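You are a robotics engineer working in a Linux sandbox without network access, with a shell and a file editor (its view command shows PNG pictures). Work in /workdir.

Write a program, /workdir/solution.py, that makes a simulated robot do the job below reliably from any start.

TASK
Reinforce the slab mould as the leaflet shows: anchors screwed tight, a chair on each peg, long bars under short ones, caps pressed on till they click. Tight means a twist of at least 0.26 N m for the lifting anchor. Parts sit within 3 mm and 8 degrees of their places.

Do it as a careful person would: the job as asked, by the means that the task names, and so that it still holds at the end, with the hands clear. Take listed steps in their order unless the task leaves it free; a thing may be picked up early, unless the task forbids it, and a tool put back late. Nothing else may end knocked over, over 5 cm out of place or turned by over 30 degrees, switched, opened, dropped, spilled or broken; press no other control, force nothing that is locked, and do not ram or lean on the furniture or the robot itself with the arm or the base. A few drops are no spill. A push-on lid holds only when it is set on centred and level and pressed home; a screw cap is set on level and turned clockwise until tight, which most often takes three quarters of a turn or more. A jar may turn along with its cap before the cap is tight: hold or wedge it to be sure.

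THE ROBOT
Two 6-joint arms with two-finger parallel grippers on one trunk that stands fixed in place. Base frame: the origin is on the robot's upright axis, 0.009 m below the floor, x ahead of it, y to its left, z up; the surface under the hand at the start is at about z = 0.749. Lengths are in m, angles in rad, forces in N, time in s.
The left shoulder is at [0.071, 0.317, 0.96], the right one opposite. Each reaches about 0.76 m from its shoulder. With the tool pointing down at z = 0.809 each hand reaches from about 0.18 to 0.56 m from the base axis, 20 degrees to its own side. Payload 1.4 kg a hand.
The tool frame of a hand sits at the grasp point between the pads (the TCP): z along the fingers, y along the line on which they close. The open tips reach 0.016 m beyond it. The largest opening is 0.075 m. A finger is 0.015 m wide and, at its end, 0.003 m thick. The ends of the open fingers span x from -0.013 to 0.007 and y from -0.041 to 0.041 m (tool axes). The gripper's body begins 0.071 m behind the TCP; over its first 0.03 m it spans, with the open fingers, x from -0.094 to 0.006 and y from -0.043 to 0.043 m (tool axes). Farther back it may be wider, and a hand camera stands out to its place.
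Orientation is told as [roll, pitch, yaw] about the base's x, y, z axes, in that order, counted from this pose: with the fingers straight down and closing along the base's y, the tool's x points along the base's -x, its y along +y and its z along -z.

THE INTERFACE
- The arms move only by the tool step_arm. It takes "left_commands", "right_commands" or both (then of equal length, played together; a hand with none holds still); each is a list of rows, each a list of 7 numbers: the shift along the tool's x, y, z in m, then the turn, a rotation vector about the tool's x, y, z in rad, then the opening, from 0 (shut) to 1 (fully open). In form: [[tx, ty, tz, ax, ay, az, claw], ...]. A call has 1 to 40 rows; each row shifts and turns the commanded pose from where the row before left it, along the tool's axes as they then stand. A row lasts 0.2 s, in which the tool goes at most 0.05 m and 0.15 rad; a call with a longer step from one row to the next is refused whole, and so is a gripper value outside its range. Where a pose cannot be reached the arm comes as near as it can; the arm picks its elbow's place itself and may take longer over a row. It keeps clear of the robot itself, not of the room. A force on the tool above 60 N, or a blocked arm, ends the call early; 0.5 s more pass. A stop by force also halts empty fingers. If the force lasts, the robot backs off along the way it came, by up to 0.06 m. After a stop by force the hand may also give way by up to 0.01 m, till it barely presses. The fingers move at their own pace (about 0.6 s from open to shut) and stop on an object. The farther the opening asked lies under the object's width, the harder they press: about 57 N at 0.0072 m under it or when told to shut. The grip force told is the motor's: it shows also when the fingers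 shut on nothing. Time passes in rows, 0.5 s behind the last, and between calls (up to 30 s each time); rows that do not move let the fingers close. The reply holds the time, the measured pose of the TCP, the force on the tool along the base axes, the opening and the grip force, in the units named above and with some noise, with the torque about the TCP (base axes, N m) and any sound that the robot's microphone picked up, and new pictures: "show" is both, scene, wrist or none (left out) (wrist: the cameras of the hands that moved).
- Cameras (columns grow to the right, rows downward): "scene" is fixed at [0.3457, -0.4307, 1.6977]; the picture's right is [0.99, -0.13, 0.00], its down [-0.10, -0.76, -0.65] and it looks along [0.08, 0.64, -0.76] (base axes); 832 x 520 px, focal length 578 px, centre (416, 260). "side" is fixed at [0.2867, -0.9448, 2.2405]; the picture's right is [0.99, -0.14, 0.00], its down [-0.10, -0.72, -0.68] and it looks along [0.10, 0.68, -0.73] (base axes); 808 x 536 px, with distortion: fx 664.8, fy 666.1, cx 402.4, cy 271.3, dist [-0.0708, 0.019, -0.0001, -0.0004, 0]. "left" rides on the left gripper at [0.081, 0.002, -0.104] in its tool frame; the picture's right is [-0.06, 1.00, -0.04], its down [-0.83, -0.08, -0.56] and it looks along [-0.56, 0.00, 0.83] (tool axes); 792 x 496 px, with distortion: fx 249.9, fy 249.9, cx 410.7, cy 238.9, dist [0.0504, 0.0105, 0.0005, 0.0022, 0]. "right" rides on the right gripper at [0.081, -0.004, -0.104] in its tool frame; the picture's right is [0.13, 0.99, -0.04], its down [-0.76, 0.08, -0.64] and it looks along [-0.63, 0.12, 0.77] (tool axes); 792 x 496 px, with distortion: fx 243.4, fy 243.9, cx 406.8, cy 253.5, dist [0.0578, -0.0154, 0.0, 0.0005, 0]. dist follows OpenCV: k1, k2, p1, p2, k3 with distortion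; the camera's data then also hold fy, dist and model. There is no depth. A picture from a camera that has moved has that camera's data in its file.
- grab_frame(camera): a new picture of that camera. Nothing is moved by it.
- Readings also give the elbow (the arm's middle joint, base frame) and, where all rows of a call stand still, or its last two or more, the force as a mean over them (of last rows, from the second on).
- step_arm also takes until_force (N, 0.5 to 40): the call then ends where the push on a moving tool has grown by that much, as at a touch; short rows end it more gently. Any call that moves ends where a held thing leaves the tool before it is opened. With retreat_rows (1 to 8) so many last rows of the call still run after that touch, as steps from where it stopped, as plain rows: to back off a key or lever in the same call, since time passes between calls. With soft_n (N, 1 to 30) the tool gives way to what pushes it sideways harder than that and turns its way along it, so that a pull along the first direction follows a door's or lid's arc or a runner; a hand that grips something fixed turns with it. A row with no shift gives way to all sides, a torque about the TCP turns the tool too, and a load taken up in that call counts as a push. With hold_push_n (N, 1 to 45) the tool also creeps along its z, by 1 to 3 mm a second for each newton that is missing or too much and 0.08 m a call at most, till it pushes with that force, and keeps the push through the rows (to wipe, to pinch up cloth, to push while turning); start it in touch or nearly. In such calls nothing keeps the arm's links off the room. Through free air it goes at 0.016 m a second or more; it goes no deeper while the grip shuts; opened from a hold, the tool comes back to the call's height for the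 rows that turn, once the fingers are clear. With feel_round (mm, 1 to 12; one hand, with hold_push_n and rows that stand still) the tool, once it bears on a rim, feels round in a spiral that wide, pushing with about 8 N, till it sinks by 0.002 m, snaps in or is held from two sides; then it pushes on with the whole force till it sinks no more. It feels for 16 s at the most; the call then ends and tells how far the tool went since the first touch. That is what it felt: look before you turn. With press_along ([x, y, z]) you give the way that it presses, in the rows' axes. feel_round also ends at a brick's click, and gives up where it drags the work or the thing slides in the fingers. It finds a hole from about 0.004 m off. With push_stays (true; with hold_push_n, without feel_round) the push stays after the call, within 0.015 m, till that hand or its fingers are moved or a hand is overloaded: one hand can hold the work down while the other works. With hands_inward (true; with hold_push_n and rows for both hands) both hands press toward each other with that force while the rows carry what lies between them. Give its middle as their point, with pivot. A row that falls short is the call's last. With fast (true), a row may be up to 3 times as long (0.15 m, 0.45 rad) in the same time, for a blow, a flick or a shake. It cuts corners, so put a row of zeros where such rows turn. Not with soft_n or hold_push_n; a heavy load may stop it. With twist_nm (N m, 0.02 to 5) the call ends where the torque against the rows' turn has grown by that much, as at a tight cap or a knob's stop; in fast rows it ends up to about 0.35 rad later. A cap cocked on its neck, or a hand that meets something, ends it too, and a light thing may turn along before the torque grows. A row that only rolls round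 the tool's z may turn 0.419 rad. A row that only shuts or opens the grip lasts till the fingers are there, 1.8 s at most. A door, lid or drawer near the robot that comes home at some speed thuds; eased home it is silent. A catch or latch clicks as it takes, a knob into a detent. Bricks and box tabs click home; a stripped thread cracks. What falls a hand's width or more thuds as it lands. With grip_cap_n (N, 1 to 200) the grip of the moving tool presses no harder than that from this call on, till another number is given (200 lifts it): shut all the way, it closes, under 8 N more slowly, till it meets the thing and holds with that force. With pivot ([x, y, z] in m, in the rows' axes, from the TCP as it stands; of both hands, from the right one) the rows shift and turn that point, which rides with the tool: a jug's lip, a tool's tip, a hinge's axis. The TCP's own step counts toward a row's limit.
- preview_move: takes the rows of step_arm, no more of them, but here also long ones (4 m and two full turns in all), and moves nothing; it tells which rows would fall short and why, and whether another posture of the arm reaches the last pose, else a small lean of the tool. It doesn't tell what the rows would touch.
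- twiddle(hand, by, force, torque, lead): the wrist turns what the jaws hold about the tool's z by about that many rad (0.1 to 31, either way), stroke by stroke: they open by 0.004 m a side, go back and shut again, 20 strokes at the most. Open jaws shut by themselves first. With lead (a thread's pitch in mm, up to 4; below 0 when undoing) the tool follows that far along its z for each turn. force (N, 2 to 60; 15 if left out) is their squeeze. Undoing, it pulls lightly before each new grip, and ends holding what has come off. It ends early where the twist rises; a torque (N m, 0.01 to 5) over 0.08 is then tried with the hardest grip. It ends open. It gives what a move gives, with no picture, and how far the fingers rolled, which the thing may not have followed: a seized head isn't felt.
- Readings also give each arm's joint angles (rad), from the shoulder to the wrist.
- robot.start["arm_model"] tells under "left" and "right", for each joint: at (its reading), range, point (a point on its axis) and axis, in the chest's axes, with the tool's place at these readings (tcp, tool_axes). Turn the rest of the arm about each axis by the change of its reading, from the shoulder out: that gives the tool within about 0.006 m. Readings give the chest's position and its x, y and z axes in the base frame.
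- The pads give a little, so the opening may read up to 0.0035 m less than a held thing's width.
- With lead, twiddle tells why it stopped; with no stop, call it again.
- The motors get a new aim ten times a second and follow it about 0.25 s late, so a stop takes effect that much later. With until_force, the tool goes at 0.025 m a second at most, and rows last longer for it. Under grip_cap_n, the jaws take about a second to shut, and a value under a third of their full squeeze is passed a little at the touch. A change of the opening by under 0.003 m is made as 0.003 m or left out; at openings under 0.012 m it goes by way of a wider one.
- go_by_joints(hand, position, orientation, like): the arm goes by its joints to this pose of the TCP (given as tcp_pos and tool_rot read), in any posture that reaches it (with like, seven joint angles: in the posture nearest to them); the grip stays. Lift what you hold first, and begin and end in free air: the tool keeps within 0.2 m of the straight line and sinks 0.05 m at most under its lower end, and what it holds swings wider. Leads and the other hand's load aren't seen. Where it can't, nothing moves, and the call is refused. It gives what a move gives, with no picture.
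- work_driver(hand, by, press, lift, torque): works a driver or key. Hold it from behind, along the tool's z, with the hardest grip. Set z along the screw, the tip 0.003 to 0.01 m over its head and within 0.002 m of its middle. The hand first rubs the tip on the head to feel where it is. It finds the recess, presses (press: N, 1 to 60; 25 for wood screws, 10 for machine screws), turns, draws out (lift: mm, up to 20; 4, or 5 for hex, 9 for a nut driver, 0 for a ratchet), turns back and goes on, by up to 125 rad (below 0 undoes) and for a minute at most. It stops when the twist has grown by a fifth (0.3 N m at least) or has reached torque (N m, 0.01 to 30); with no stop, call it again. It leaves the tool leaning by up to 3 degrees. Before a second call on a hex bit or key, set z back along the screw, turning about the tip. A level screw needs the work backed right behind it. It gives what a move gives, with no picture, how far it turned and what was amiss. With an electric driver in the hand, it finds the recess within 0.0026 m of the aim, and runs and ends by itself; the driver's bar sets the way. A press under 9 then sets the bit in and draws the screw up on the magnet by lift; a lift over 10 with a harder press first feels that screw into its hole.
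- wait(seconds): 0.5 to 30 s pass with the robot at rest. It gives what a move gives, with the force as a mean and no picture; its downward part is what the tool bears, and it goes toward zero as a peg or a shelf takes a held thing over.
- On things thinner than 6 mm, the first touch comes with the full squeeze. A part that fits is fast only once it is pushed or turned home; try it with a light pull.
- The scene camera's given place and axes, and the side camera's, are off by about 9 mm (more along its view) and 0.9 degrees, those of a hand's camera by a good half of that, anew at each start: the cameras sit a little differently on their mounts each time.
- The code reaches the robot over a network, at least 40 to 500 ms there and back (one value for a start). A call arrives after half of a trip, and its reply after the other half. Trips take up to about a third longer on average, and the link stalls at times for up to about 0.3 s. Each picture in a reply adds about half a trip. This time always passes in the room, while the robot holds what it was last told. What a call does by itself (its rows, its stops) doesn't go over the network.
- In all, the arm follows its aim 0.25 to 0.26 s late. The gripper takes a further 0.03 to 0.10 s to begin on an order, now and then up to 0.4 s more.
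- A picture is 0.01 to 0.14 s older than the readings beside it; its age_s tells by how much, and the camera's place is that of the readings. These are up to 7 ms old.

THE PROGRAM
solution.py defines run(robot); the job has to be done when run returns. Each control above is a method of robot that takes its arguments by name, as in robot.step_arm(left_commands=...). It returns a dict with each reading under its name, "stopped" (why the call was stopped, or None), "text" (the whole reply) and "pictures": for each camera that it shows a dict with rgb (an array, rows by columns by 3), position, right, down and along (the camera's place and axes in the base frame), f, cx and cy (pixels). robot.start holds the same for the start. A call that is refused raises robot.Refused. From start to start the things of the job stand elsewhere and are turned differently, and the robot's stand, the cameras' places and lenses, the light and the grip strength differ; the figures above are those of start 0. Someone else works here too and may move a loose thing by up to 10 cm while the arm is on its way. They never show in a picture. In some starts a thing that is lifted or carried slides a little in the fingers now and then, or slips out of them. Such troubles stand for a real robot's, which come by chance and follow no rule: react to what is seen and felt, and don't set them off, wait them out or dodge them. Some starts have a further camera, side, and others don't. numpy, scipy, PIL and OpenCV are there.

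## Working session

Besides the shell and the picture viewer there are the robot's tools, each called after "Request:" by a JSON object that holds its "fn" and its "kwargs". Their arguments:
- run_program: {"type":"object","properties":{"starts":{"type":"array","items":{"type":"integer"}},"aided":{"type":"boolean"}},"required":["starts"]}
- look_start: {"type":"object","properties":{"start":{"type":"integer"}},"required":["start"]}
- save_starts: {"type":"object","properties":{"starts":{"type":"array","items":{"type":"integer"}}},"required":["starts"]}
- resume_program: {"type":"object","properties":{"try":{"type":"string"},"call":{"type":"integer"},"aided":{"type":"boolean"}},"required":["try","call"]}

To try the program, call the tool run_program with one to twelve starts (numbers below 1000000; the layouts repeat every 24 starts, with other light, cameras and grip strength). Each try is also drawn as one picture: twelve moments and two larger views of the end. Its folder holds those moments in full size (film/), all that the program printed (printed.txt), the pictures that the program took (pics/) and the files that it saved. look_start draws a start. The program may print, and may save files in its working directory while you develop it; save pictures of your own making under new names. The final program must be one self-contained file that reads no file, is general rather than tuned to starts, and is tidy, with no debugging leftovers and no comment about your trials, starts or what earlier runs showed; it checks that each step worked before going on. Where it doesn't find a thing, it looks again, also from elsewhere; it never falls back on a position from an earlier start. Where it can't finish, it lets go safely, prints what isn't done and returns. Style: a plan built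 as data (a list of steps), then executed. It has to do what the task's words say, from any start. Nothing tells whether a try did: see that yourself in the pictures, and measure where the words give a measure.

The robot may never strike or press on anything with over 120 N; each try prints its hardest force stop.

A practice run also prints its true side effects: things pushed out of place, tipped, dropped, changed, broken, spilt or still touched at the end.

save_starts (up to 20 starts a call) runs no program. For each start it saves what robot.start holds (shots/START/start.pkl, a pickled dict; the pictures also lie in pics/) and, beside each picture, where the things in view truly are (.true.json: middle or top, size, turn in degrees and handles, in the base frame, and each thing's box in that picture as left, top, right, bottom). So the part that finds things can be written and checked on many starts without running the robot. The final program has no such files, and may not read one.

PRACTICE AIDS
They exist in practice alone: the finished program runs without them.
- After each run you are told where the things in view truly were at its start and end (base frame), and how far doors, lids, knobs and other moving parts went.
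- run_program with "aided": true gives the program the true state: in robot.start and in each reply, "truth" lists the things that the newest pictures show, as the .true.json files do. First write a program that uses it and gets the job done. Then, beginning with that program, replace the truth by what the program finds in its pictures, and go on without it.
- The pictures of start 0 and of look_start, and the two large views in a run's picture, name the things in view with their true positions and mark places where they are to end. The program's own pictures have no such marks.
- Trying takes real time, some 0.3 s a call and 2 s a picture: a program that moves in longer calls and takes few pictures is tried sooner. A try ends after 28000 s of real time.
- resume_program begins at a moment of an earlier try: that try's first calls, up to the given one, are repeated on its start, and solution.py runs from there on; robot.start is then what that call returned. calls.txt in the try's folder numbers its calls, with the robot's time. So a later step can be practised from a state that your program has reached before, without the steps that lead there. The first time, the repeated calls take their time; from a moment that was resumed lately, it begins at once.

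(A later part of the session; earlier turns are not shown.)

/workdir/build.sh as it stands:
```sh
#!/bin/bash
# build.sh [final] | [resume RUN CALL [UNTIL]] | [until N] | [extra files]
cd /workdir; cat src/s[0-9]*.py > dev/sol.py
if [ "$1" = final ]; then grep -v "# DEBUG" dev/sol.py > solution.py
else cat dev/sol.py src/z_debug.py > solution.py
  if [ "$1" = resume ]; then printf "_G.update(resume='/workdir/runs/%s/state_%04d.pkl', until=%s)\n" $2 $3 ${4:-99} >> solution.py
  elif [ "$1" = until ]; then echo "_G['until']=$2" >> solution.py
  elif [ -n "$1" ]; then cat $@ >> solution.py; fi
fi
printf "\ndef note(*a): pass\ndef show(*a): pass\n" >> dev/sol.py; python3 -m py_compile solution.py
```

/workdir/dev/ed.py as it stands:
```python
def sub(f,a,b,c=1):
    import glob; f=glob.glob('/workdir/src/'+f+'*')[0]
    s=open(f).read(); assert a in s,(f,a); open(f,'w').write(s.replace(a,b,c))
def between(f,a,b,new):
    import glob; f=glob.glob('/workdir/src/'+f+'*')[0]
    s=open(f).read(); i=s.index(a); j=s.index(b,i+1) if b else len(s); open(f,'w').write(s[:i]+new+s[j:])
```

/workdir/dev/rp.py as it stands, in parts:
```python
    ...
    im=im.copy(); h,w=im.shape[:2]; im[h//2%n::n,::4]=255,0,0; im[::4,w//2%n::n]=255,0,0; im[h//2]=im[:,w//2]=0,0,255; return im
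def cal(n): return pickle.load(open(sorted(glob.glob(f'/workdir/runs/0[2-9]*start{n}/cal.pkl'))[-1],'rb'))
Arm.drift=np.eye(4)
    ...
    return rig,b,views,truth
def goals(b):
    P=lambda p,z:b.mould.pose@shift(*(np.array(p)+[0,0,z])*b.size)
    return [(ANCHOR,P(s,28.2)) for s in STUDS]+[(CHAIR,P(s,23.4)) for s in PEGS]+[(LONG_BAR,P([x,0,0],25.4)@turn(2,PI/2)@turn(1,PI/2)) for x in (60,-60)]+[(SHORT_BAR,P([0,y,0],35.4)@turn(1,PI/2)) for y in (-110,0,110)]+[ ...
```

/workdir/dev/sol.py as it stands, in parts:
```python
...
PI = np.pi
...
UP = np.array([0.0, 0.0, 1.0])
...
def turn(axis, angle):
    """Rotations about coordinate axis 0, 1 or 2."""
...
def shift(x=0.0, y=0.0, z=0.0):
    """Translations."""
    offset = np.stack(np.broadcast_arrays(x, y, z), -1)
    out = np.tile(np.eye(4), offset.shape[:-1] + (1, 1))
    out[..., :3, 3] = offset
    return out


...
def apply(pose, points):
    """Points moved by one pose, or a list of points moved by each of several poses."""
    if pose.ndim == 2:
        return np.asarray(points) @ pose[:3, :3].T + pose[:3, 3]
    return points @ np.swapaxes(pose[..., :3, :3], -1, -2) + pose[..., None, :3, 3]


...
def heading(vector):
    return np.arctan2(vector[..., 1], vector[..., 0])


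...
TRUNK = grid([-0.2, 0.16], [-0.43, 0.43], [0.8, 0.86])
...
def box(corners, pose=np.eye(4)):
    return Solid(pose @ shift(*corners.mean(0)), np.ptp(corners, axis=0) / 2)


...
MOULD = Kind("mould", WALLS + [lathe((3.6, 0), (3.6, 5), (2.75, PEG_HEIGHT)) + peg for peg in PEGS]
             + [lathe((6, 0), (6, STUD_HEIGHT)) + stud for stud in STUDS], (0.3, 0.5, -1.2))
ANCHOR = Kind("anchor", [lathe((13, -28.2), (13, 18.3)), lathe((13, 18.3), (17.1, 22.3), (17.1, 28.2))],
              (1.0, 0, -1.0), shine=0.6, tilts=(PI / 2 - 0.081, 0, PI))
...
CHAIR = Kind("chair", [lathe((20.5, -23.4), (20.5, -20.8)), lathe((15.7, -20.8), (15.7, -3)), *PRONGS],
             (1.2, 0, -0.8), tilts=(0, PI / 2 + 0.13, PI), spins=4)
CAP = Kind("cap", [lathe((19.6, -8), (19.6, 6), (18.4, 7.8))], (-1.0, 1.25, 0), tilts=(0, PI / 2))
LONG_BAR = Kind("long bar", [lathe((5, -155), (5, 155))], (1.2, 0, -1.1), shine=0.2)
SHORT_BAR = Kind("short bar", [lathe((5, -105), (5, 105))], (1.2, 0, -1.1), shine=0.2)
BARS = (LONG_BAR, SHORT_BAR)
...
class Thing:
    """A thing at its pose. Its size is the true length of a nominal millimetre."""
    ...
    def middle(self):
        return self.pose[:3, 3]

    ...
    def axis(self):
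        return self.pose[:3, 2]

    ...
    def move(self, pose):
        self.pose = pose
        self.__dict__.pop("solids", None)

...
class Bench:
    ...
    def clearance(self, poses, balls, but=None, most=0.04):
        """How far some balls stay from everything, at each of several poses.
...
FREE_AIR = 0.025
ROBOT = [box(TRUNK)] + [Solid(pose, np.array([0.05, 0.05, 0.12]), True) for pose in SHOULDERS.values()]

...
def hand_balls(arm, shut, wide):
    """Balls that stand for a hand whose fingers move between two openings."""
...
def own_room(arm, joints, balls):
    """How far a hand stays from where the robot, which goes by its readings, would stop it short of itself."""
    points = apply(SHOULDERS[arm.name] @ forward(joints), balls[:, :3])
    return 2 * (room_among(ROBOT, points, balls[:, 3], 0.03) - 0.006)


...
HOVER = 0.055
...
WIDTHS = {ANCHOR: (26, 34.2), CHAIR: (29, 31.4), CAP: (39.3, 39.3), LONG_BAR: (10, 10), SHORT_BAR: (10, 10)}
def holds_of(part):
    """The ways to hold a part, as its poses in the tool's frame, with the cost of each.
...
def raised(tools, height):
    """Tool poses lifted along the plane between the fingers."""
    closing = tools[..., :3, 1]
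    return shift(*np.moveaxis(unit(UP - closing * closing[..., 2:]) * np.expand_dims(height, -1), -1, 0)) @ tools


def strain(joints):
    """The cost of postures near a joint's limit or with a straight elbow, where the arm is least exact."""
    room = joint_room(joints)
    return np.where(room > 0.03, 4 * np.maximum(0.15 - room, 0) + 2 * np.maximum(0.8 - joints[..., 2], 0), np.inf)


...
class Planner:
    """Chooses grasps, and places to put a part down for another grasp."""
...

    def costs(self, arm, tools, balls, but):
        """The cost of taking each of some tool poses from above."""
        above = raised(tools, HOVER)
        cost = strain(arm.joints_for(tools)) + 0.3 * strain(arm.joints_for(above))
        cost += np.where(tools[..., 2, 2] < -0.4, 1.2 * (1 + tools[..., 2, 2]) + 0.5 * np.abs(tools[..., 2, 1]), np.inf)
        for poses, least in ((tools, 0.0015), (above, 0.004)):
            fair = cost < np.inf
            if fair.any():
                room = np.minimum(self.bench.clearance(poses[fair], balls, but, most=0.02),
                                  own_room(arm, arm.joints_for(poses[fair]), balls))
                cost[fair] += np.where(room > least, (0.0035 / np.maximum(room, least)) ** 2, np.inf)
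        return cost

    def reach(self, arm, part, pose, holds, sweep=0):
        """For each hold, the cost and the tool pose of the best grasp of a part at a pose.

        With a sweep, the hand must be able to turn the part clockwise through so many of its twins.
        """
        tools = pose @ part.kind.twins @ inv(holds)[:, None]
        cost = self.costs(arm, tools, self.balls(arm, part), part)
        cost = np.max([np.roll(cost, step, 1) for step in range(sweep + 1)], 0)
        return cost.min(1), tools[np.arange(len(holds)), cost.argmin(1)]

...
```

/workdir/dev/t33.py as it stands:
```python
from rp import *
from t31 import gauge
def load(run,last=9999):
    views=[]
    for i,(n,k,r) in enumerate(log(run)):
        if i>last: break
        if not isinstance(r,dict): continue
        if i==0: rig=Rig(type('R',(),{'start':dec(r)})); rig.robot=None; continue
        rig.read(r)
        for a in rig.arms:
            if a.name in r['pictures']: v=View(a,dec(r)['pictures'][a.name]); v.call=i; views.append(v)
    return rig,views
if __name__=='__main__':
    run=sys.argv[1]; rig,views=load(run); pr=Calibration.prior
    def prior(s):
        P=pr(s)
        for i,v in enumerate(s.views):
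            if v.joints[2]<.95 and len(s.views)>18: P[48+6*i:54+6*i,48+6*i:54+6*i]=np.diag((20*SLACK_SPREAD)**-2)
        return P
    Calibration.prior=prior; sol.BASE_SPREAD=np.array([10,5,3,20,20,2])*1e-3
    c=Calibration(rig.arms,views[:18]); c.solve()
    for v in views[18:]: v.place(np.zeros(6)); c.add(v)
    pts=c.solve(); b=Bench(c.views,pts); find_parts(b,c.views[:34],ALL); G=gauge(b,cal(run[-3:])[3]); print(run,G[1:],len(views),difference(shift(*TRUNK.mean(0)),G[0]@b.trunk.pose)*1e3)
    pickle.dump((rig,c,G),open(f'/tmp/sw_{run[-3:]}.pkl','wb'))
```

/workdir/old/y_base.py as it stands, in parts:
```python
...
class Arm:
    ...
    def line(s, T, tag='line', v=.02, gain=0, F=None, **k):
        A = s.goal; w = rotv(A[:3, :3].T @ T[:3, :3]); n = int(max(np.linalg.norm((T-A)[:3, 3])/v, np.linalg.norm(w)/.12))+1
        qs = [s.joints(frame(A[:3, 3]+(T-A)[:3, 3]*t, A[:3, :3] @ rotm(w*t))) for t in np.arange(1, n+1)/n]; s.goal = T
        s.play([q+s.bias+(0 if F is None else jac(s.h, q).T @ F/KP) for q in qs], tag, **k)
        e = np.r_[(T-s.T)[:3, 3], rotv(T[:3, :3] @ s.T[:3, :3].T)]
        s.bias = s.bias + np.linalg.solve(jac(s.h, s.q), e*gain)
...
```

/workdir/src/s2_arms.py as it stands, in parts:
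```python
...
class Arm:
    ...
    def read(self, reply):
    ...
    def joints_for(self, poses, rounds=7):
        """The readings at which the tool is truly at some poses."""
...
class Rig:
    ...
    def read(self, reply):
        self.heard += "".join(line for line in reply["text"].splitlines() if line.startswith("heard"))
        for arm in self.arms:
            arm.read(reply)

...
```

```bash
cd /workdir && cat src/s9* src/z_debug.py; cat dev/fake.py; cat dev/par.sh n.sh; ls cal
```

```text
# ---------------------------------------------------------------------------- the job

@dataclass
class Step:
    """One part and its place: nominal millimetres from the middle of the mould's floor, and its turn."""
    kind: Kind
    place: np.ndarray
    turned: np.ndarray = field(default_factory=lambda: np.eye(4))

    def __str__(self):
        return f"{self.kind.name} at {self.place[0]:.0f}, {self.place[1]:.0f} mm"


PLAN = ([Step(ANCHOR, stud + 28.2 * UP) for stud in STUDS]
        + [Step(CHAIR, peg + 23.4 * UP) for peg in PEGS]
        + [Step(LONG_BAR, np.array([x, 0, 25.4]), turn(0, PI / 2) @ turn(2, PI / 2)) for x in (60, -60)]
        + [Step(SHORT_BAR, np.array([0, y, 35.4]), turn(1, PI / 2)) for y in (-110, 0, 110)]
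        + [Step(CAP, peg + 48 * UP) for peg in PEGS])
ATTEMPTS = 12


def bench_cells(bench):
    cells = bench.dropped(plane_cells(bench.ground @ shift(0.05), (0.3, 0.55), 0.02).reshape(-1, 3)) + 0.012 * UP
    return cells[(bench.clearance(shift(*cells.T), np.zeros((1, 4))) > 0.01) & (cells[:, 0] > 0.1)]


def survey(rig):
    """Calibrate the arms and find the mould. Returns the bench and the views that were taken."""
    for arm in rig.arms:
        rig.command(arm, arm.motors)
        arm.opening = FULL_GAP
    views = [view for joints in SURVEY for view in rig.play({arm: [joints] for arm in rig.arms}, look=True)[1]]
    calibration = Calibration(rig.arms, views)
    rig.play({arm: [PARKED[arm.name]] for arm in rig.arms})
    points = calibration.solve()
    bench = Bench(calibration.views, points)
    mover, cells = Mover(rig, bench), bench_cells(bench)
    for arm in rig.arms:
        views = []
        for peg in PEGS[[1, 2, 4, 5]]:
            around = apply(bench.mould.pose, (ring(50, 0)[::3] + peg * 0.6) * bench.size)
            views.append(mover.look_at(around, arms=[arm], unlike=views[-1:]))
            calibration.add(views[-1])
    for _ in range(8):
        calibration.add(mover.look_at(cells, need=unseen(bench, calibration.views, cells)))
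    points = calibration.solve()
    return Bench(calibration.views, points), calibration.views


def unseen(bench, views, cells):
    """How much each cell still needs to be looked at."""
    return np.exp(-3 * sum(bench.worth(view, view.pose[None], cells)[0] ** 2 for view in views))


def sits(part, pose):
    """Whether a part is at a pose, with some allowance for what the cameras miss."""
    off = misfit(part, pose)
    return norm(off[:2]) < 0.0021 and abs(off[2]) < 0.0023 and norm(off[3:]) < 0.1


def is_set_on(part, goal):
    """Whether a part stands on its seat, or has gone part of the way home from there."""
    start = shift(z=PROUD[part.kind] * part.size) @ goal
    off = misfit(part, start)
    engaged = PROUD[part.kind] and off[2] > 0 and norm(off[:2]) < 0.004 and norm(off[3:]) < 0.12
    return engaged or sits(part, start)


class Worker(Hands):
    """Carries out the steps of the plan and checks each one."""

    def __init__(self, rig, bench):
        super().__init__(rig, bench)
        self.chosen = self.last_seen = None

    def search(self, kinds, views, around=None):
        """Look, from more and more places, till parts of some kinds are found."""
        cells = bench_cells(self.bench)
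        for count in range(14):
            doubtful = []
            if len(views) >= 3:
                kinds, doubtful = find_parts(self.bench, views, kinds)
                note("search", [k.name for k in kinds], [(d.kind.name, round(float(d.match), 2)) for d in doubtful[:3]])  # DEBUG
            if not kinds:
                return
            doubtful = [part for part in doubtful if part.kind in kinds and part.match > 0.35]
            if doubtful and count % 2 == 0:
                views.append(self.look_at(doubtful[0].solid.corners[::4], unlike=views[-2:]))
            else:
                near = 1 if around is None else np.exp(-(norm((cells - around)[:, :2], axis=1) / (0.1 + 0.04 * count)) ** 2)
                views.append(self.look_at(cells, need=near * unseen(self.bench, views, cells), unlike=views[-1:]))

    def measure(self, part, pose, view):
        """See how a part sits. One view will do for a small part that it shows clearly at the pose it should have."""
        seen = self.sight(view, part, 4) if part.kind in (CHAIR, CAP) else None
        if seen and seen.match > 0.6 and seen.seen > 100 and sits(seen, pose):
            part.move(seen.pose)
        else:
            self.inspect(part, [view])

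    def advance(self, parts, goal):
        """Take one of some parts a leg nearer to a goal."""
        leg = self.planner.next_leg(parts, goal)
        note("LEG", leg.arm.name, leg.cost, leg.target is goal, leg.part.middle, leg.target[:3, 3])  # DEBUG
        if leg.cost == np.inf:
            raise Trouble(f"no {leg.part.kind.name} can be grasped")
        arm, part = leg.arm, leg.part
        self.chosen = part
        if not arm.held:
            self.grasp(arm, part, leg.tool)
            self.check_hold(self.lift(arm))
        if leg.target is not goal:
            self.set_down(arm, leg.target)
            return
        target = self.carry(arm, shift(z=PROUD[part.kind] * part.size) @ goal, exact=True)
        self.seat(arm, target)
        part.move(target)
        if part.kind is ANCHOR:
            self.fasten(part, goal)
        else:
            self.let_go(arm)
            self.measure(part, target, self.register(self.lift(arm)))

    def fasten(self, part, goal):
        """Screw or press a part that is set on its seat, and count it as fixed if it then sits as it should."""
        if part.kind is ANCHOR:
            self.screw(part, goal)
            arm = self.rig.carrier
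            self.let_go(arm)
            self.inspect(part, [self.register(self.lift(arm))])
        elif part.kind is CAP:
            if not self.press(part):
                self.inspect(part)
                if part.middle[2] - goal[2, 3] > 0.001 or not is_set_on(part, goal):
                    raise Trouble("the cap has not clicked")
            else: self.inspect(replace(part, pose=goal)) if False else self.inspect(part); note("SNAPPED", -misfit(part, goal) * 1e3)  # DEBUG
            part.move(goal)
        note("SITS", part.kind.name, -misfit(part, goal).reshape(2, 3) @ self.bench.ground[:3, :3] * 1e3)  # DEBUG
        if sits(part, goal):
            self.bench.fixed.append(part)

    def recover(self, trouble):
        """Draw the hands back after a mishap, and forget the place of a part that has gone astray."""
        lost = trouble.part if isinstance(trouble, Lost) else None
        if lost:
            self.bench.parts.remove(lost)
            self.last_seen = lost.middle
        for arm in self.rig.arms:
            if lost and arm.held is lost:
                arm.held, self.last_seen = None, arm.tool[:3, 3]
            if self.bench.clearance(arm.tool[None], self.balls(arm), arm.held)[0] < 0.01:
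                self.lift(arm, look=False)

    def goal_of(self, step):
        """The pose that a step's part is to have. A cap goes where its chair has been seen to stand."""
        goal = self.bench.mould.pose @ shift(*step.place * self.bench.size) @ step.turned
        if step.kind is CAP:
            chair = min((part for part in self.bench.fixed if part.kind is CHAIR),
                        key=lambda part: norm(part.middle - goal[:3, 3]))
            goal[:2, 3] = (goal[:2, 3] + chair.middle[:2]) / 2
        return goal

    def attempt(self, kind, goal):
        """Do the next thing that brings a part of some kind to its goal."""
        loose = [part for part in self.bench.parts if part.kind is kind and part not in self.bench.fixed]
        nearby = [part for part in loose if norm((part.middle - goal[:3, 3])[:2]) < 0.045]
        if self.rig.carrier:
            self.advance([self.rig.carrier.held], goal)
        elif nearby and is_set_on(nearby[0], goal):
            self.fasten(nearby[0], goal)
        elif loose:
            self.advance(nearby or [part for part in loose if part is self.chosen] or loose, goal)
        else:
            self.search([kind], [], self.last_seen)

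    def do(self, step):
        """Carry out one step, making good what goes wrong on the way."""
        done, trouble = len(self.bench.fixed), None
        for _ in range(ATTEMPTS):
            try:
                if trouble:
                    pending, trouble = trouble, None
                    self.recover(pending)
                self.attempt(step.kind, self.goal_of(step))
            except Trouble as mishap:
                note("TROUBLE", mishap)  # DEBUG
                trouble = mishap
            if len(self.bench.fixed) > done:
                return
        raise trouble or Trouble(f"the {step.kind.name} does not come to sit in its place")


def prepare(rig):
    bench, views = survey(rig)
    worker = Worker(rig, bench)
    worker.search([step.kind for step in PLAN], list(views))
    return worker


def run(robot):
    worker = prepare(Rig(robot))
    for step in PLAN[len(worker.bench.fixed):]:
        worker.do(step)


import pickle as _pk, time as _time, sys as _sys, types as _types, traceback as _tb, io as _io
_G = {'n': 0, 'notes': open('notes.txt', 'w'), 'tiles': 0}
def note(*a):
    f = lambda x: '[' + ' '.join('%.3g' % v if abs(v) < 1 and np.abs(x).max() < 1.5 else '%.1f' % v for v in np.round(np.ravel(x), 3)) + ']' if isinstance(x, np.ndarray) else '%.2f' % x if isinstance(x, float) else str(x)
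    print(_G['n'], *map(f, a), file=_G['notes'], flush=True)
def show(view, thing, mask, S=200):
    import os; os.makedirs('tiles', exist_ok=True)
    pts = view.outline(thing.pieces, mask)[0]; uv = np.clip(view.project(np.vstack(thing.pieces) if thing.kind not in BARS or not len(pts) else pts), 0, [792, 496]); c = (uv.max(0) + uv.min(0)) / 2; k = S / ((uv.max(0) - uv.min(0)).max() * 1.3 + 16)
    im = cv2.warpAffine(view.rgb, np.array([[k, 0, S / 2 - k * c[0]], [0, k, S / 2 - k * c[1]]]), (S, S), flags=cv2.INTER_CUBIC); im = (255 * (im / 255.) ** .7).astype(np.uint8)
    for u in view.project(pts)[::2]: cv2.circle(im, tuple(np.round(((u - c) * k + S / 2) * 16).astype(int).tolist()), 4, (0, 255, 255), -1, 8, 4)
    cv2.putText(im, '%d %.2f' % (_G['n'], thing.match), (2, 12), 0, .45, (255, 0, 0)); _G['tiles'] += 1
    cv2.imwrite('tiles/%04d_%03d.png' % (_G['n'], _G['tiles']), im[..., ::-1])
class _P(_pk.Pickler):
    def persistent_id(s, o):
        if isinstance(o, _Spy): return '_spy'
        if isinstance(o, Kind): return o.name.upper().replace(' ', '_')
        if isinstance(o, type) and globals().get(o.__name__) is o and o.__module__ == Rig.__module__: return o.__name__
class _U(_pk.Unpickler):
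    def persistent_load(s, i): return _G.get('spy') if i == '_spy' else globals()[i]
class _Spy:
    def __init__(s, robot):
        s._r = robot; s.start = robot.start; s.Refused = robot.Refused; s.f = open('log.pkl', 'wb'); s.keep('start', {}, robot.start); _G['spy'] = s
    def keep(s, name, k, r):
        if isinstance(r, dict):
            for l in r['text'].splitlines():
                if not l.startswith(('t:', 'left_', 'right_', 'chest', 'left joints', 'right joints')) and l.strip(): note('TEXT', name, l[:230])
            r = dict(r, pictures={c: dict(v, rgb=cv2.imencode('.jpg', v['rgb'], [cv2.IMWRITE_JPEG_QUALITY, 96, cv2.IMWRITE_JPEG_SAMPLING_FACTOR, cv2.IMWRITE_JPEG_SAMPLING_FACTOR_444])[1]) for c, v in (r.get('pictures') or {}).items()})
        else: note('REFUSED', name, r[:200])
        _pk.dump((name, k, r), s.f); s.f.flush()
    def __getattr__(s, name):
        def call(**k):
            _G['n'] += 1
            try: r = getattr(s._r, name)(**k)
            except s.Refused as e: s.keep(name, k, str(e)); raise
            s.keep(name, k, r); return r
        return call
_do, _prepare, _run = Worker.do, prepare, run
def _do2(self, step):
    note('STEP', len(self.bench.fixed), step, 'cpu', _time.process_time())
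    for a in self.rig.arms: a.lens.__dict__.pop('features', None); a.lens.hand; a.lens.rgb = np.broadcast_to(np.uint8(0), (1, 1, 3))
    with open('state_%04d.pkl' % _G['n'], 'wb') as f: _P(f).dump(self)
    if len(self.bench.fixed) >= _G.get('until', 99): raise Trouble('debug end')
    return _do(self, step)
Worker.do = _do2
def prepare(rig):
    if 'resume' not in _G: return _prepare(rig)
    w = _U(open(_G['resume'], 'rb')).load(); _G['n'] = int(_G['resume'][-8:-4]); rig.__dict__.update(w.rig.__dict__); w.rig = rig
    return w
def run(robot):
    spy = _Spy(robot)
    if 'resume' in _G: Rig.__init__ = lambda s, r: None
    try: _run(spy)
    except Exception: note('CRASH', [(f.name, f.lineno) for f in _tb.extract_tb(_sys.exc_info()[2])][2:], repr(_sys.exc_info()[1])); print('CRASH', repr(_sys.exc_info()[1])[:80])
# kinematic dry run of the whole job on a surveyed scene; perception and physics are stubbed
from rp import *
import copy, traceback
def dry(n, verbose=False, first=0):
    rig,b,views,truth=scene(n); S=dict(calls=0,looks=0,turn=0,out=[],worst=(1,''))
    for p in b.parts:
        if p.kind in BARS: p.move(shift(z=max(0,b.height+5*b.size-p.middle[2]))@p.pose)
    for a in rig.arms: a.held=None; a.drift=np.eye(4); a.torque=np.zeros(3); a.force=np.zeros(3); a.command=a.motors=a.links=PARKED[a.name].copy(); a.lens.hand
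    def play(paths,pace=1,rest=0,look=False,**o):
        S['calls']+=1; V=[]
        for a,path in paths.items():
            assert np.isfinite(np.array(path)).all() and len(path), path
            a.rows_along(path,pace); before=a.tool
            a.motors=a.links=np.array(path[-1],float); a.gap=a.opening; a.torque=np.zeros(3)
            if 'twist_nm' in o:
                S['turn']+=(heading(before[:3,1])-heading(a.tool[:3,1]))%(2*PI)
                if S['turn']>23: a.torque=np.array([0,0,.6]); S['turn']=0
            if a.opening<.003:
                if a.held: a.gap=WIDTHS[a.held.kind][0]*b.size
                else:
                    near=[p for p in b.parts if p.solid.distance(apply(a.tool,[0,0,.0125]))<0.0 and not S.get('shut')]
                    if near: a.gap=WIDTHS[min(near,key=lambda p:norm(p.middle-a.tool[:3,3])*(p.kind not in BARS)).kind][0]*b.size
                    elif S.get('shut') and any(p.kind is CAP and p.solid.distance(apply(a.tool,[0,0,.016]))<0 for p in b.parts): rig.heard+='snap'
            S['shut']=a.opening<.003
            room=b.clearance(a.tool[None],hand_balls(a,a.gap,a.gap),a.held or w.chosen)[0]
            if room<S['worst'][0]: S['worst']=(round(room*1e3,1)/1e3,[f.name for f in traceback.extract_stack()[-5:-2]])
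            if look:
                S['looks']+=1; v=copy.copy(a.lens); v.joints=a.links; v.place(np.zeros(6)); V.append(v)
        return None,V
    rig.play=play; rig.command=lambda a,j: setattr(a,'command',j)
    Thing.fitted=lambda s,*a,**k: replace(s,match=.9,seen=300)
    Bench.unhidden=lambda *a,**k: 1; Eyes.register=lambda s,v: v; Hands.aim=lambda s,a,j,*r,**k: j
    def note(*a):
        if verbose and a[0] not in ('servo','sight','hold','take','inspect','seat'): print(*a)
        if a[0]=='TROUBLE': S['out'].append('<%s>'%a[1])
        if a[0]=='LEG': S['out'].append(a[1][0]+'%.0f'%a[2])
        if a[0] in('ODD','PUSH','ASIDE'): S['out'].append(a[0])
    sol.note=note; w=Worker(rig,b); t=time.time(); last=None
    for step in PLAN:
        S['out'].append(' '+(step.kind.name[:2].upper()+' ')*(step.kind is not last)); last=step.kind; k=len(S['out'])
        try: w.do(step)
        except Trouble as e:
            S['out'][k:]=S['out'][k:k+3]+['FAIL']; p=[p for p in b.parts if p.kind is step.kind and p not in b.fixed]
            for a in rig.arms: a.held=None; a.command=a.motors=a.links=PARKED[a.name].copy()
            if p: p[0].move(w.goal_of(step)); b.fixed.append(p[0])
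    print(n,''.join(S['out']),'| calls',S['calls'],'looks',S['looks'],S['worst'],round(time.time()-t),'s',flush=True)
    return w
if __name__=='__main__':
    sol.ATTEMPTS=6; Worker.search=lambda *a: None
    dry(sys.argv[1][-3:],len(sys.argv)>2)
#!/bin/bash
# par.sh script.py 'run globs'
export OMP_NUM_THREADS=1 OPENBLAS_NUM_THREADS=1; cd /workdir/runs; R=$(ls -d ${2:-021* 024* 025*} 2>/dev/null); cd ../dev; echo $R | xargs -n1 -P2 python3 $1 2>/tmp/err; tail -${3:-6} /tmp/err | cut -c1-200
#!/bin/bash
# n.sh [run|-] [grep-v pattern]
d=${1:--}; [ "$d" = - ] && d=$(ls -d /workdir/runs/* | tail -1) || d=$(ls -d /workdir/runs/$1* | tail -1)
grep -vE "${2:-zzzz}" $d/notes.txt | cut -c1-${3:-200}
240.pkl
241.pkl
242.pkl
243.pkl
244.pkl
245.pkl
246.pkl
247.pkl
248.pkl
249.pkl
250.pkl
251.pkl
252.pkl
253.pkl
254.pkl
255.pkl
256.pkl
257.pkl
258.pkl
259.pkl
260.pkl
261.pkl
262.pkl
263.pkl
```

```bash
cd /workdir/dev && python3 - <<'E'
s=open('rp.py').read()
a=s.index('def cal(n)'); b=s.index('def goals')
s=s[:a]+'''def cal(n): return pickle.load(open(f'/workdir/cal/{n}.pkl','rb'))
def bench_of(n): return cal(n)[:4]
ALL=[CAP]*6+[CHAIR]*6+[ANCHOR]*2+[LONG_BAR]*2+[SHORT_BAR]*3
def scene(n):
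    rig,b,views,truth,parts=cal(n); K={k.name:k for k in ALL}; b.mould=replace(b.mould,kind=MOULD)
    b.parts=[Thing(K[k],p,b.size) for k,p in parts]
    return rig,b,views,truth
'''+s[b:]
open('rp.py','w').write(s)
E
cat recal.py; cat t19.py; cat ed.py; ls -la ../cal | head -5; ls
```

```text
from t33 import *
np.set_printoptions(precision=1)
run=sys.argv[1]; n=run[-3:]; truth=pickle.load(open(sorted(glob.glob(f'/workdir/runs/0[2-9]*start{n}/cal.pkl'))[-1],'rb'))[3]
rig,views=load(run)
c=Calibration(rig.arms,views[:18]); c.solve()
for v in views[18:]: v.place(np.zeros(6)); c.add(v)
pts=c.solve(); b=Bench(c.views,pts); w,_=find_parts(b,c.views,ALL); G=gauge(b,truth)
print(n,[k.name for k in w],difference(shift(.4,0,.8),G[0]@shift(.4,0,.8))*1e3,'%.2f %.4f'%(G[2]*1e3,G[3]),'slack %.1f'%max(norm(v.slack[:3])*1e3 for v in views),flush=True)
for v in views: v.__dict__.pop('features',None)
P=[(p.kind.name,p.pose) for p in b.parts]; b.parts=[]
pickle.dump((rig,b,views,truth,P),open(f'/workdir/cal/{n}.pkl','wb'))
from rp import *
SPAN={ANCHOR:(-28,28),CHAIR:(-20,21),CAP:(-8,6.5),LONG_BAR:(-150,150),SHORT_BAR:(-100,100)}
def search(pl,arm,p,seed=0):
    b=pl.bench; r=np.random.default_rng(seed); lo,hi=SPAN[p.kind]; w=WIDTHS[p.kind][1]*p.size
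    balls=hand_balls(arm,w+.005,w+.005); balls[:-10,3]=0
    def ev(X):
        spin,pitch,lean,along,inset=X.T
        T0=shift(inset*MM,0,along*p.size)@turn(1,PI-pitch)@shift(z=-.008)
        L=apply(inv(T0),grid([0],[0],np.arange(lo,hi,1.))*p.size)*1e3; x,z=L[...,0],L[...,2]
        ov=((x<5.2)&(z<14.5)&(z>-20)&(x>-4.5-(16-z)*.75)).sum(1)
        T=p.pose@turn(2,spin)@shift(z=along*p.size)@turn(0,lean)@shift(z=-along*p.size)@T0; q=arm.joints_for(T)
        ok=(joint_room(q)>.03)&(q[:,2]>.35)&(ov>=4)&(np.abs(lean)<.4); c=np.full(len(X),np.inf); room=np.zeros(len(X))
        ok&=np.cumsum(ok)<1500
        if ok.any(): room[ok]=b.clearance(T[ok],balls,p,.006)*1e3
        c[ok]=(-room+3/np.maximum(ov,1)+np.abs(lean)*2+strain(q))[ok]
        return c,room,ov,q
    S=np.array([PI,PI,.4,(hi-lo)/2+8,12]); X=r.uniform(-S,S,(20000,5))
    for i in range(9):
        c,room,ov,q=ev(X); k=np.argsort(c)[:40]; k=k[np.isfinite(c[k])]
        if len(k)==0: return None
        best=(room[k[0]].round(1),ov[k[0]],X[k[0]].round(2),q[k[0],2].round(2)); X=np.vstack([X[k],r.normal(X[r.choice(k,600)],[.15,.1,.08,4,3]*np.array(.75**i))])
    return best
if __name__=='__main__':
  for n in sys.argv[1:]:
    rig,b,views,truth=scene(n[-3:]); pl=Planner(rig.arms,b); P=b.parts; b.parts=[]
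    for p in P:
        if p.kind in BARS: p.pose[2,3]=max(p.pose[2,3],b.height+5*b.size)
        if pl.ease(p)>3:
            L=apply(inv(b.ground),p.middle)*1e3; R=[(s,a.name[0]) for a in rig.arms for s in [search(pl,a,p)] if s]
            s,a=max(R,key=lambda s:s[0][0]) if R else (('none',),'')
            print(n[-3:],p.kind.name,L.round().astype(int)[:2],a,*s)
def sub(f,a,b,c=1):
    import glob; f=glob.glob('/workdir/src/'+f+'*')[0]
    s=open(f).read(); assert a in s,(f,a); open(f,'w').write(s.replace(a,b,c))
def between(f,a,b,new):
    import glob; f=glob.glob('/workdir/src/'+f+'*')[0]
    s=open(f).read(); i=s.index(a); j=s.index(b,i+1) if b else len(s); open(f,'w').write(s[:i]+new+s[j:])
total 1879608
drwxr-xr-x  2 agent agent     4096 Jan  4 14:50 .
drwxr-xr-x 12 agent agent     4096 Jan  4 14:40 ..
-rw-r--r--  1 agent agent 80195271 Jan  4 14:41 240.pkl
-rw-r--r--  1 agent agent 80195531 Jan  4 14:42 241.pkl
align.py
cal10.py
cmds.py
common.py
e1.py
ed.py
errfit.py
errm.py
fake.py
fing.py
fr.py
g0.py
k0.py
lg.py
mont.py
mounts.pkl
ortho.py
par.sh
pic.py
plot.py
recal.py
rp.py
sfm.py
shp.py
sol.py
sol_old.py
st.py
t1.py
t10.py
t11.py
t12.py
t13.py
t14.py
t15.py
t16.py
t17.py
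t18.py
t19.py
t2.py
t20.py
t21.py
t22.py
t23.py
t24.py
t25.py
t26.py
t27.py
t28.py
t29.py
t3.py
t30.py
t31.py
t32.py
t33.py
t34.py
t35.py
t36.py
t37.py
t38.py
t4.py
t5.py
t6.py
t7.py
t8.py
t9.py
tiles.py
top.py
x_hyst.py
x_servo.py
x_sweep.py
```

```bash
cd /workdir/dev && cat > light.py <<'E'
from rp import *
for n in range(240,264):
    rig,b,views,truth,P=cal(n)
    for a in rig.arms: a.lens.hand; a.lens.__dict__.pop('features',None); a.lens.rgb=np.broadcast_to(np.uint8(0),a.lens.rgb.shape); a.lens.__dict__.pop('clear',None)
    rig.robot=None
    pickle.dump((rig,b,[],truth,P),open(f'/workdir/cal/l{n}.pkl','wb'))
E
python3 light.py; ls -la ../cal/l240.pkl; python3 - <<'E'
s=open('rp.py').read()
s=s.replace("def scene(n):\n    rig,b,views,truth,parts=cal(n)","def scene(n,light=True):\n    rig,b,views,truth,parts=cal('l'*light+str(n))")
open('rp.py','w').write(s)
from ed import *
between('s8a','    def costs(','    def reach(','''    def costs(self, arm, tools, balls, but):
        """The cost of taking each of some tool poses from above."""
        cost = np.where(tools[..., 2, 2] < -0.4, 1.2 * (1 + tools[..., 2, 2]) + 0.5 * np.abs(tools[..., 2, 1]), np.inf)
        for height, weight, least in ((0, 1, 0.0015), (HOVER, 0.3, 0.004)):
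            fair = cost < np.inf
            poses = raised(tools[fair], height)
            joints = arm.joints_for(poses, rounds=2)
            extra = weight * strain(joints)
            able = extra < np.inf
            room = np.minimum(self.bench.clearance(poses[able], balls, but, most=0.02), own_room(arm, joints[able], balls))
            extra[able] += np.where(room > least, (0.0035 / np.maximum(room, least)) ** 2, np.inf)
            cost[fair] += extra
        return cost

''')
sub('s7',"ROBOT = [box(TRUNK)] + [","ROBOT = [box(np.vstack([TRUNK, TRUNK - 0.01 * UP]))] + [")
sub('s7',"0.03) - 0.006)","0.03) - 0.009)")
E
cd ..; ./build.sh; cd dev; cat > t40.py <<'E'
from rp import *
for n in range(240,264):
    rig,b,views,truth=scene(n); pl=Planner(rig.arms,b); out=[]
    P=list(b.parts)
    for p in P:
        holds,own=holds_of(p); b.parts=P
        c=min((pl.reach(a,p,p.pose,holds)[0]+own).min() for a in rig.arms)
        if c>3:
            b.parts=[]; c2=min((pl.reach(a,p,p.pose,holds)[0]+own).min() for a in rig.arms)
            L=apply(inv(b.ground),p.middle)/b.size; r=min(norm((p.middle-a.base[:3,3])[:2]) for a in rig.arms)
            out.append('%s(%d,%d r%.2f t%.0f) %.1f/%.1f'%(p.kind.name,*L[:2],r,np.degrees(np.arccos(p.axis[2])),c,c2))
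    print(n,len(P),'m(%.2f,%.2f,%.0f)'%(*b.mould.middle[:2],np.degrees(heading(b.mould.pose[:3,0]))),'; '.join(out),flush=True)
E
time python3 t40.py
```

```text
-rw-r--r-- 1 agent agent 3959292 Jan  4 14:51 ../cal/l240.pkl
240 18 m(0.41,0.41,14) chair(224,-3 r0.61 t0) inf/inf; chair(263,-306 r0.72 t0) inf/inf
241 19 m(0.41,-0.00,-6) cap(-188,-96 r0.27 t0) inf/inf
242 19 m(0.46,0.05,5) cap(259,-460 r0.69 t0) inf/inf; cap(209,-192 r0.64 t0) inf/1.9; long bar(-36,217 r0.35 t90) inf/inf; anchor(178,-113 r0.63 t85) inf/inf
243 19 m(0.40,0.10,-13) chair(-167,-121 r0.32 t0) inf/inf; anchor(-137,-312 r0.18 t85) inf/1.2
244 19 m(0.53,-0.16,-33) 
245 19 m(0.40,-0.01,5) cap(197,-165 r0.58 t0) inf/1.9
246 19 m(0.45,0.16,-5) 
247 19 m(0.43,0.37,6) cap(111,-208 r0.52 t0) 3.6/2.2; chair(-159,-16 r0.22 t0) inf/inf
248 19 m(0.44,-0.00,-2) anchor(183,8 r0.64 t85) inf/inf; anchor(-206,5 r0.34 t85) inf/inf
249 19 m(0.39,-0.26,-2) anchor(220,-165 r0.57 t85) inf/inf
250 19 m(0.40,0.07,0) cap(-196,-110 r0.30 t0) inf/inf; cap(-197,-220 r0.22 t0) inf/0.7; cap(165,-86 r0.58 t0) inf/inf
251 19 m(0.44,0.15,-3) long bar(-61,206 r0.34 t90) inf/inf; short bar(65,462 r0.55 t90) inf/inf
252 19 m(0.46,0.12,-3) chair(165,-183 r0.61 t0) inf/inf; chair(175,-46 r0.63 t0) inf/inf; anchor(-69,-213 r0.37 t85) inf/inf
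253 19 m(0.43,0.26,-1) cap(168,-210 r0.61 t0) 3.0/3.0; anchor(185,-109 r0.59 t85) inf/inf; anchor(-193,-54 r0.19 t85) inf/inf
254 19 m(0.45,0.06,-12) cap(165,-174 r0.54 t0) inf/inf; chair(212,-35 r0.66 t0) inf/2.1
255 19 m(0.40,0.25,9) cap(223,-311 r0.67 t0) inf/inf; cap(-171,-175 r0.32 t0) inf/inf; cap(-166,-105 r0.26 t0) inf/inf
256 19 m(0.36,0.39,12) 
257 19 m(0.50,0.09,-14) 
258 19 m(0.50,0.12,-2) long bar(42,225 r0.49 t90) inf/inf; short bar(101,471 r0.61 t90) inf/inf; chair(330,-375 r0.74 t0) inf/inf; chair(190,-135 r0.68 t0) inf/inf
259 19 m(0.41,0.29,12) cap(194,-346 r0.68 t0) inf/1.4; cap(-161,-106 r0.26 t0) inf/inf; cap(-159,50 r0.18 t0) inf/inf
260 19 m(0.50,0.10,-15) cap(322,-315 r0.69 t0) inf/inf; chair(159,-4 r0.65 t0) inf/inf; chair(160,-77 r0.65 t0) inf/inf
261 19 m(0.50,0.05,-11) short bar(11,479 r0.56 t90) inf/inf; anchor(189,-111 r0.63 t85) inf/inf
262 19 m(0.39,0.36,9) cap(256,-394 r0.71 t0) inf/inf
263 19 m(0.36,-0.27,-7) anchor(-142,-207 r0.21 t85) 3.2/3.2
real	0m35.600s
user	0m33.667s
sys	0m2.072s
```

```bash
cd /workdir/dev && cat > t41.py <<'E'
from rp import *
SPAN={ANCHOR:(-28,28),CHAIR:(-20,21),CAP:(-8,6.5),LONG_BAR:(-60,60),SHORT_BAR:(-60,60)}
def search(pl,arm,p,gap,seed=0):
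    b=pl.bench; r=np.random.default_rng(seed); lo,hi=np.array(SPAN[p.kind])*p.size
    balls=hand_balls(arm,gap,gap); line=np.linspace(lo,hi,60)
    def ev(X):
        spin,pitch,lean,along,inset,side=X.T
        T0=shift(inset,side,along)@turn(1,PI-pitch)@shift(z=-.008)
        x,_,z=np.moveaxis(apply(inv(T0),line[:,None]*UP),-1,0)
        bite=np.min([.0067-x,.016-z,.8*(x+.006)+.6*(.016-z),0*x+np.minimum(line-lo,hi-line)],0).max(1)
        T=p.pose@turn(2,spin)@shift(z=along)@turn(0,lean)@shift(z=-along)@T0
        c=np.where((bite>.001)&(np.abs(lean)<.45)&(T[:,2,2]<-.3),(.003/np.maximum(bite,1e-4))**2+3*np.abs(lean),np.inf); R=np.full(len(X),1.); Q=np.zeros(len(X))
        for h in (0,.015,.035,HOVER):
            ok=np.flatnonzero(c<np.inf); P=raised(T[ok],h); q=arm.joints_for(P,3); c[ok]+=strain(q)/4
            if h==0: Q[ok]=q[:,2]
            k=(c[ok]<np.inf); k&=np.cumsum(k)<1200; c[ok[~k]]=np.inf; ok=ok[k]
            R[ok]=np.minimum(R[ok],np.minimum(b.clearance(P[k],balls,None,.008),own_room(arm,q[k],balls)))
        c+=np.where(R>.001,(.003/np.maximum(R,.001))**2,9+(.001-R)*3000)
        return c,R*1e3,bite*1e3,Q
    S=np.array([PI,PI,.45,(hi-lo)/2+.008,.012,.003]); X=r.uniform(-S,S,(20000,6))
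    for i in range(10):
        c,room,ov,q=ev(X); k=np.argsort(c)[:30]; k=k[np.isfinite(c[k])]
        if len(k)==0: return None
        j=k[0]; best=(c[j].round(1),'room',room[j].round(1),'bite',ov[j].round(1),(X[j]*[1,1,1,1e3,1e3,1e3]).round(2),'J3',q[j].round(2),'gap',round(gap*1e3)); X=np.vstack([X[k],r.normal(X[r.choice(k,300)],[.2,.12,.1,.004,.003,.002]*np.array(.78**i))])
    return best
if __name__=='__main__':
  for n in sys.argv[1:]:
    rig,b,views,truth=scene(n[-3:]); pl=Planner(rig.arms,b); P=b.parts
    for p in P:
        if p.kind in BARS: p.move(shift(z=max(0,b.height+5*b.size-p.middle[2]))@p.pose)
        holds,own=holds_of(p); b.parts=[p]
        if min((pl.reach(a,p,p.pose,holds)[0]+own).min() for a in rig.arms)>3:
            t=time.time(); L=apply(inv(b.ground),p.middle)/b.size; w=np.array(WIDTHS[p.kind])*p.size
            R=[(s,a.name[0]) for a in rig.arms for g in (w[0]+.007,w[1]+.011) for s in [search(pl,a,p,g)] if s]
            s,a=min(R,key=lambda s:s[0][0]) if R else (('none',),'')
            print(n[-3:],p.kind.name,L.round().astype(int)[:2],a,*s,round(time.time()-t),'s',flush=True)
E
./par.sh t41.py | sort
```

```text
240 chair [ 264 -306] l 0.9 room 5.2 bite 5.2 [-0.7   1.11  0.   19.71 -1.72 -0.09] J3 0.66 gap 45 2 s
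240 chair [224  -4] l 1.0 room 4.8 bite 7.5 [-1.48  0.92  0.03 13.31 -1.56  0.33] J3 0.66 gap 45 2 s
241 cap [-189  -96] r 15.2 room -0.5 bite 2.5 [ 1.61 -0.65  0.01  5.94  6.61 -1.56] J3 1.42 gap 48 5 s
242 anchor [ 179 -113] r 32.1 room -6.4 bite 6.0 [-3.11 -0.63  0.21 -5.33  1.58 -2.91] J3 0.83 gap 32 4 s
242 cap [ 260 -461] r 1.4 room 5.3 bite 4.4 [-0.26  0.87 -0.    4.99 -1.98 -0.06] J3 0.52 gap 48 1 s
242 long bar [-36 218] l 2.8 room 2.9 bite 2.4 [ -0.14   1.66   0.04 -40.09  -5.94   0.19] J3 2.07 gap 16 4 s
243 chair [-168 -121] r 25.8 room -4.4 bite 3.8 [-0.95 -0.02 -0.01 21.9  -3.59 -0.96] J3 1.87 gap 44 5 s
247 chair [-160  -16] r 3.7 room 2.2 bite 2.5 [ 0.68  1.04 -0.11 15.15 -7.06  3.  ] J3 1.19 gap 42 4 s
248 anchor [-207    5] l 1.4 room 4.8 bite 5.6 [-2.81 -1.22 -0.23 20.73  2.5  -0.72] J3 1.55 gap 45 4 s
248 anchor [183   9] l 1.4 room 4.7 bite 4.2 [-0.22  2.16 -0.09 15.69 -4.46 -0.86] J3 0.68 gap 45 4 s
249 anchor [ 220 -166] r 0.6 room 5.4 bite 6.1 [-2.9  -1.22  0.   24.39  1.14  0.02] J3 0.94 gap 46 2 s
250 cap [-196 -111] l 8.3 room 1.3 bite 2.0 [-3.02  0.6  -0.21  9.61  1.99  0.95] J3 1.35 gap 45 4 s
250 cap [166 -86] l 6.8 room 2.4 bite 1.7 [-0.06  0.29 -0.35 12.14  2.79  1.69] J3 0.38 gap 49 4 s
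251 long bar [-61 206] l 8.5 room 1.5 bite 1.5 [-0.2   2.36  0.27 -9.45 -8.08 -0.74] J3 2.62 gap 16 3 s
251 short bar [ 65 463] l 1.4 room 4.3 bite 3.2 [  0.     1.82   0.01 -41.64  -5.36  -0.22] J3 1.09 gap 20 2 s
252 anchor [ -70 -213] r 0.7 room 4.9 bite 6.0 [  2.96  -1.97  -0.03 -10.6    2.94  -4.37] J3 1.28 gap 48 4 s
252 chair [ 166 -183] r 1.8 room 4.0 bite 4.5 [-1.11  0.51  0.26 21.98  0.05 -1.79] J3 0.8 gap 45 3 s
252 chair [176 -46] l 3.3 room 3.1 bite 2.9 [-0.99  0.64 -0.28  3.31 16.73 -2.28] J3 0.57 gap 45 3 s
253 anchor [ 186 -110] l 16.9 room -1.1 bite 3.6 [ 2.97 -0.76 -0.14 -5.88  4.83  3.37] J3 0.5 gap 34 3 s
253 anchor [-193  -54] l 2.0 room 4.4 bite 4.3 [ 0.06  2.02  0.36 21.95 -4.35  1.22] J3 2.88 gap 47 4 s
253 cap [ 168 -211] r 1.2 room 4.7 bite 4.3 [ 1.07  0.84  0.09  6.59 -1.13 -0.25] J3 0.98 gap 52 3 s
254 cap [ 165 -174] r 1.5 room 4.9 bite 4.0 [-0.41  0.2   0.13  6.84  1.59 -0.83] J3 0.74 gap 51 3 s
255 cap [ 224 -311] r 0.7 room 5.2 bite 4.9 [ 0.29  0.81  0.    4.62 -0.85 -0.1 ] J3 0.83 gap 50 3 s
255 cap [-167 -106] l 3.1 room 2.8 bite 2.7 [-1.85 -0.6   0.24 10.63 -1.14 -2.56] J3 1.84 gap 46 4 s
255 cap [-171 -176] l 1.0 room 4.1 bite 4.4 [-1.99 -0.68  0.    6.41  0.16 -1.22] J3 1.33 gap 50 4 s
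258 chair [ 191 -136] r 2.8 room 3.4 bite 3.3 [ 0.19  0.86  0.38 21.78 -1.46 -3.66] J3 0.81 gap 41 3 s
258 chair [ 330 -376] r 2.9 room 3.6 bite 3.3 [ 0.12  1.07 -0.39 21.29 -2.16  3.63] J3 0.55 gap 41 1 s
258 long bar [ 43 225] l 2.0 room 3.0 bite 3.0 [ -0.1    1.58  -0.01 -35.58  -5.05   0.23] J3 1.16 gap 16 2 s
258 short bar [102 472] l 2.2 room 3.5 bite 2.4 [ 3.15 -0.84 -0.   -4.25  6.95  1.86] J3 1.05 gap 20 2 s
259 cap [-160   51] r 17.9 room -1.3 bite 2.5 [ 1.25  0.88 -0.16  8.37 -3.54  6.39] J3 1.31 gap 47 4 s
259 cap [-161 -106] r 1.0 room 4.4 bite 6.2 [ 2.89 -0.05  0.01  2.14  0.36 -0.82] J3 1.16 gap 51 4 s
260 cap [ 322 -315] r 1.4 room 4.9 bite 4.8 [ 0.22  0.86  0.    5.08 -1.52 -0.31] J3 0.53 gap 53 1 s
260 chair [159  -4] l 31.4 room -6.4 bite 5.8 [-0.75  0.91  0.   17.6   0.   -2.09] J3 1.21 gap 45 3 s
260 chair [161 -77] r 30.8 room -6.1 bite 5.4 [-0.65  0.94 -0.   18.85 -1.07 -4.93] J3 0.76 gap 38 4 s
261 anchor [ 190 -111] r 2.6 room 3.7 bite 4.0 [ 0.55  1.52 -0.38 22.78 -3.98  2.77] J3 0.6 gap 43 4 s
261 short bar [ 12 480] l 2.0 room 4.6 bite 2.5 [ 3.14 -1.21  0.01 48.47  6.57  0.56] J3 0.97 gap 20 2 s
262 cap [ 256 -394] l 4.9 room 3.2 bite 2.0 [-0.87  0.9   0.27 11.36 -2.21 -3.89] J3 0.35 gap 50 2 s
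263 anchor [-143 -207] r 0.8 room 5.2 bite 5.7 [-0.41  1.43 -0.06 20.45 -2.67 -0.28] J3 2.36 gap 48 2 s
```

```bash
cd /workdir/dev && python3 - <<'E'
from rp import *
t=cal('l240')[3]; print(type(t), len(t)); print(t[:3] if isinstance(t,list) else list(t.items())[:3]); print([x['name'] for x in t])
E
cat x_servo.py | head -20
```

```text
<class 'list'> 16
[{'name': 'bar chair', 'centre': [0.649, 0.188, 0.774], 'size': [0.044, 0.044, 0.05], 'yaw': -175.0, 'tilt': 0, 'foot_top_z': [0.749, 0.799]}, {'name': 'bar chair', 'centre': [0.657, 0.005, 0.774], 'size': [0.044, 0.044, 0.05], 'yaw': -113.0, 'tilt': 0, 'foot_top_z': [0.749, 0.799]}, {'name': 'bar chair', 'centre': [0.645, 0.468, 0.774], 'size': [0.044, 0.044, 0.05], 'yaw': 43.0, 'tilt': 0, 'foot_top_z': [0.749, 0.799]}]
['bar chair', 'bar chair', 'bar chair', 'bar chair', 'bar chair', 'bar chair', 'short ribbed bar', 'short ribbed bar', 'short ribbed bar', 'long ribbed bar', 'long ribbed bar', 'chair cap', 'chair cap', 'chair cap', 'chair cap', 'chair cap']

FRICTION = np.array([4, 13, 6.5, 6.5, 6, 7]) * 1e-3
def _run(robot):
    rig = Rig(robot)
    bench, views = survey(rig); m=Mover(rig,bench); out=[]
    print(np.round(bench.mould.middle,3), round(bench.size*1e3,3), round(bench.mould.match,2))
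    for k,peg in enumerate(PEGS[[1,2,4,5]]):
        P=apply(bench.mould.pose,(peg*.5+[0,0,60])*bench.size); arm=min(rig.arms,key=lambda a:norm(P-a.base[:3,3])); r=norm((P-arm.base[:3,3])[:2])
        T=shift(*P)@turn(2,heading(P-arm.base[:3,3])+.3*(-1)**k)@turn(1,PI-np.clip((r-.4)*3,.1,.8))
        for f in (0,.8):
            m.go(arm,arm.joints_for(shift(z=.045)@T)); bias=np.zeros(6); E=[]
            for h in (35,28,21,15,10,6,3,0,0,0,0):
                G=shift(z=h*MM)@T; q=arm.joints_for(G)
                m.follow(arm,[q+bias+f*np.tanh((q-arm.links)/.002)*(FRICTION+BACKLASH)]); bias+=(.5 if f else .75)*(q-arm.links); E.append(difference(G,arm.tool))
            out.append((f,E))
    _pk.dump(out,open('h.pkl','wb'))
```

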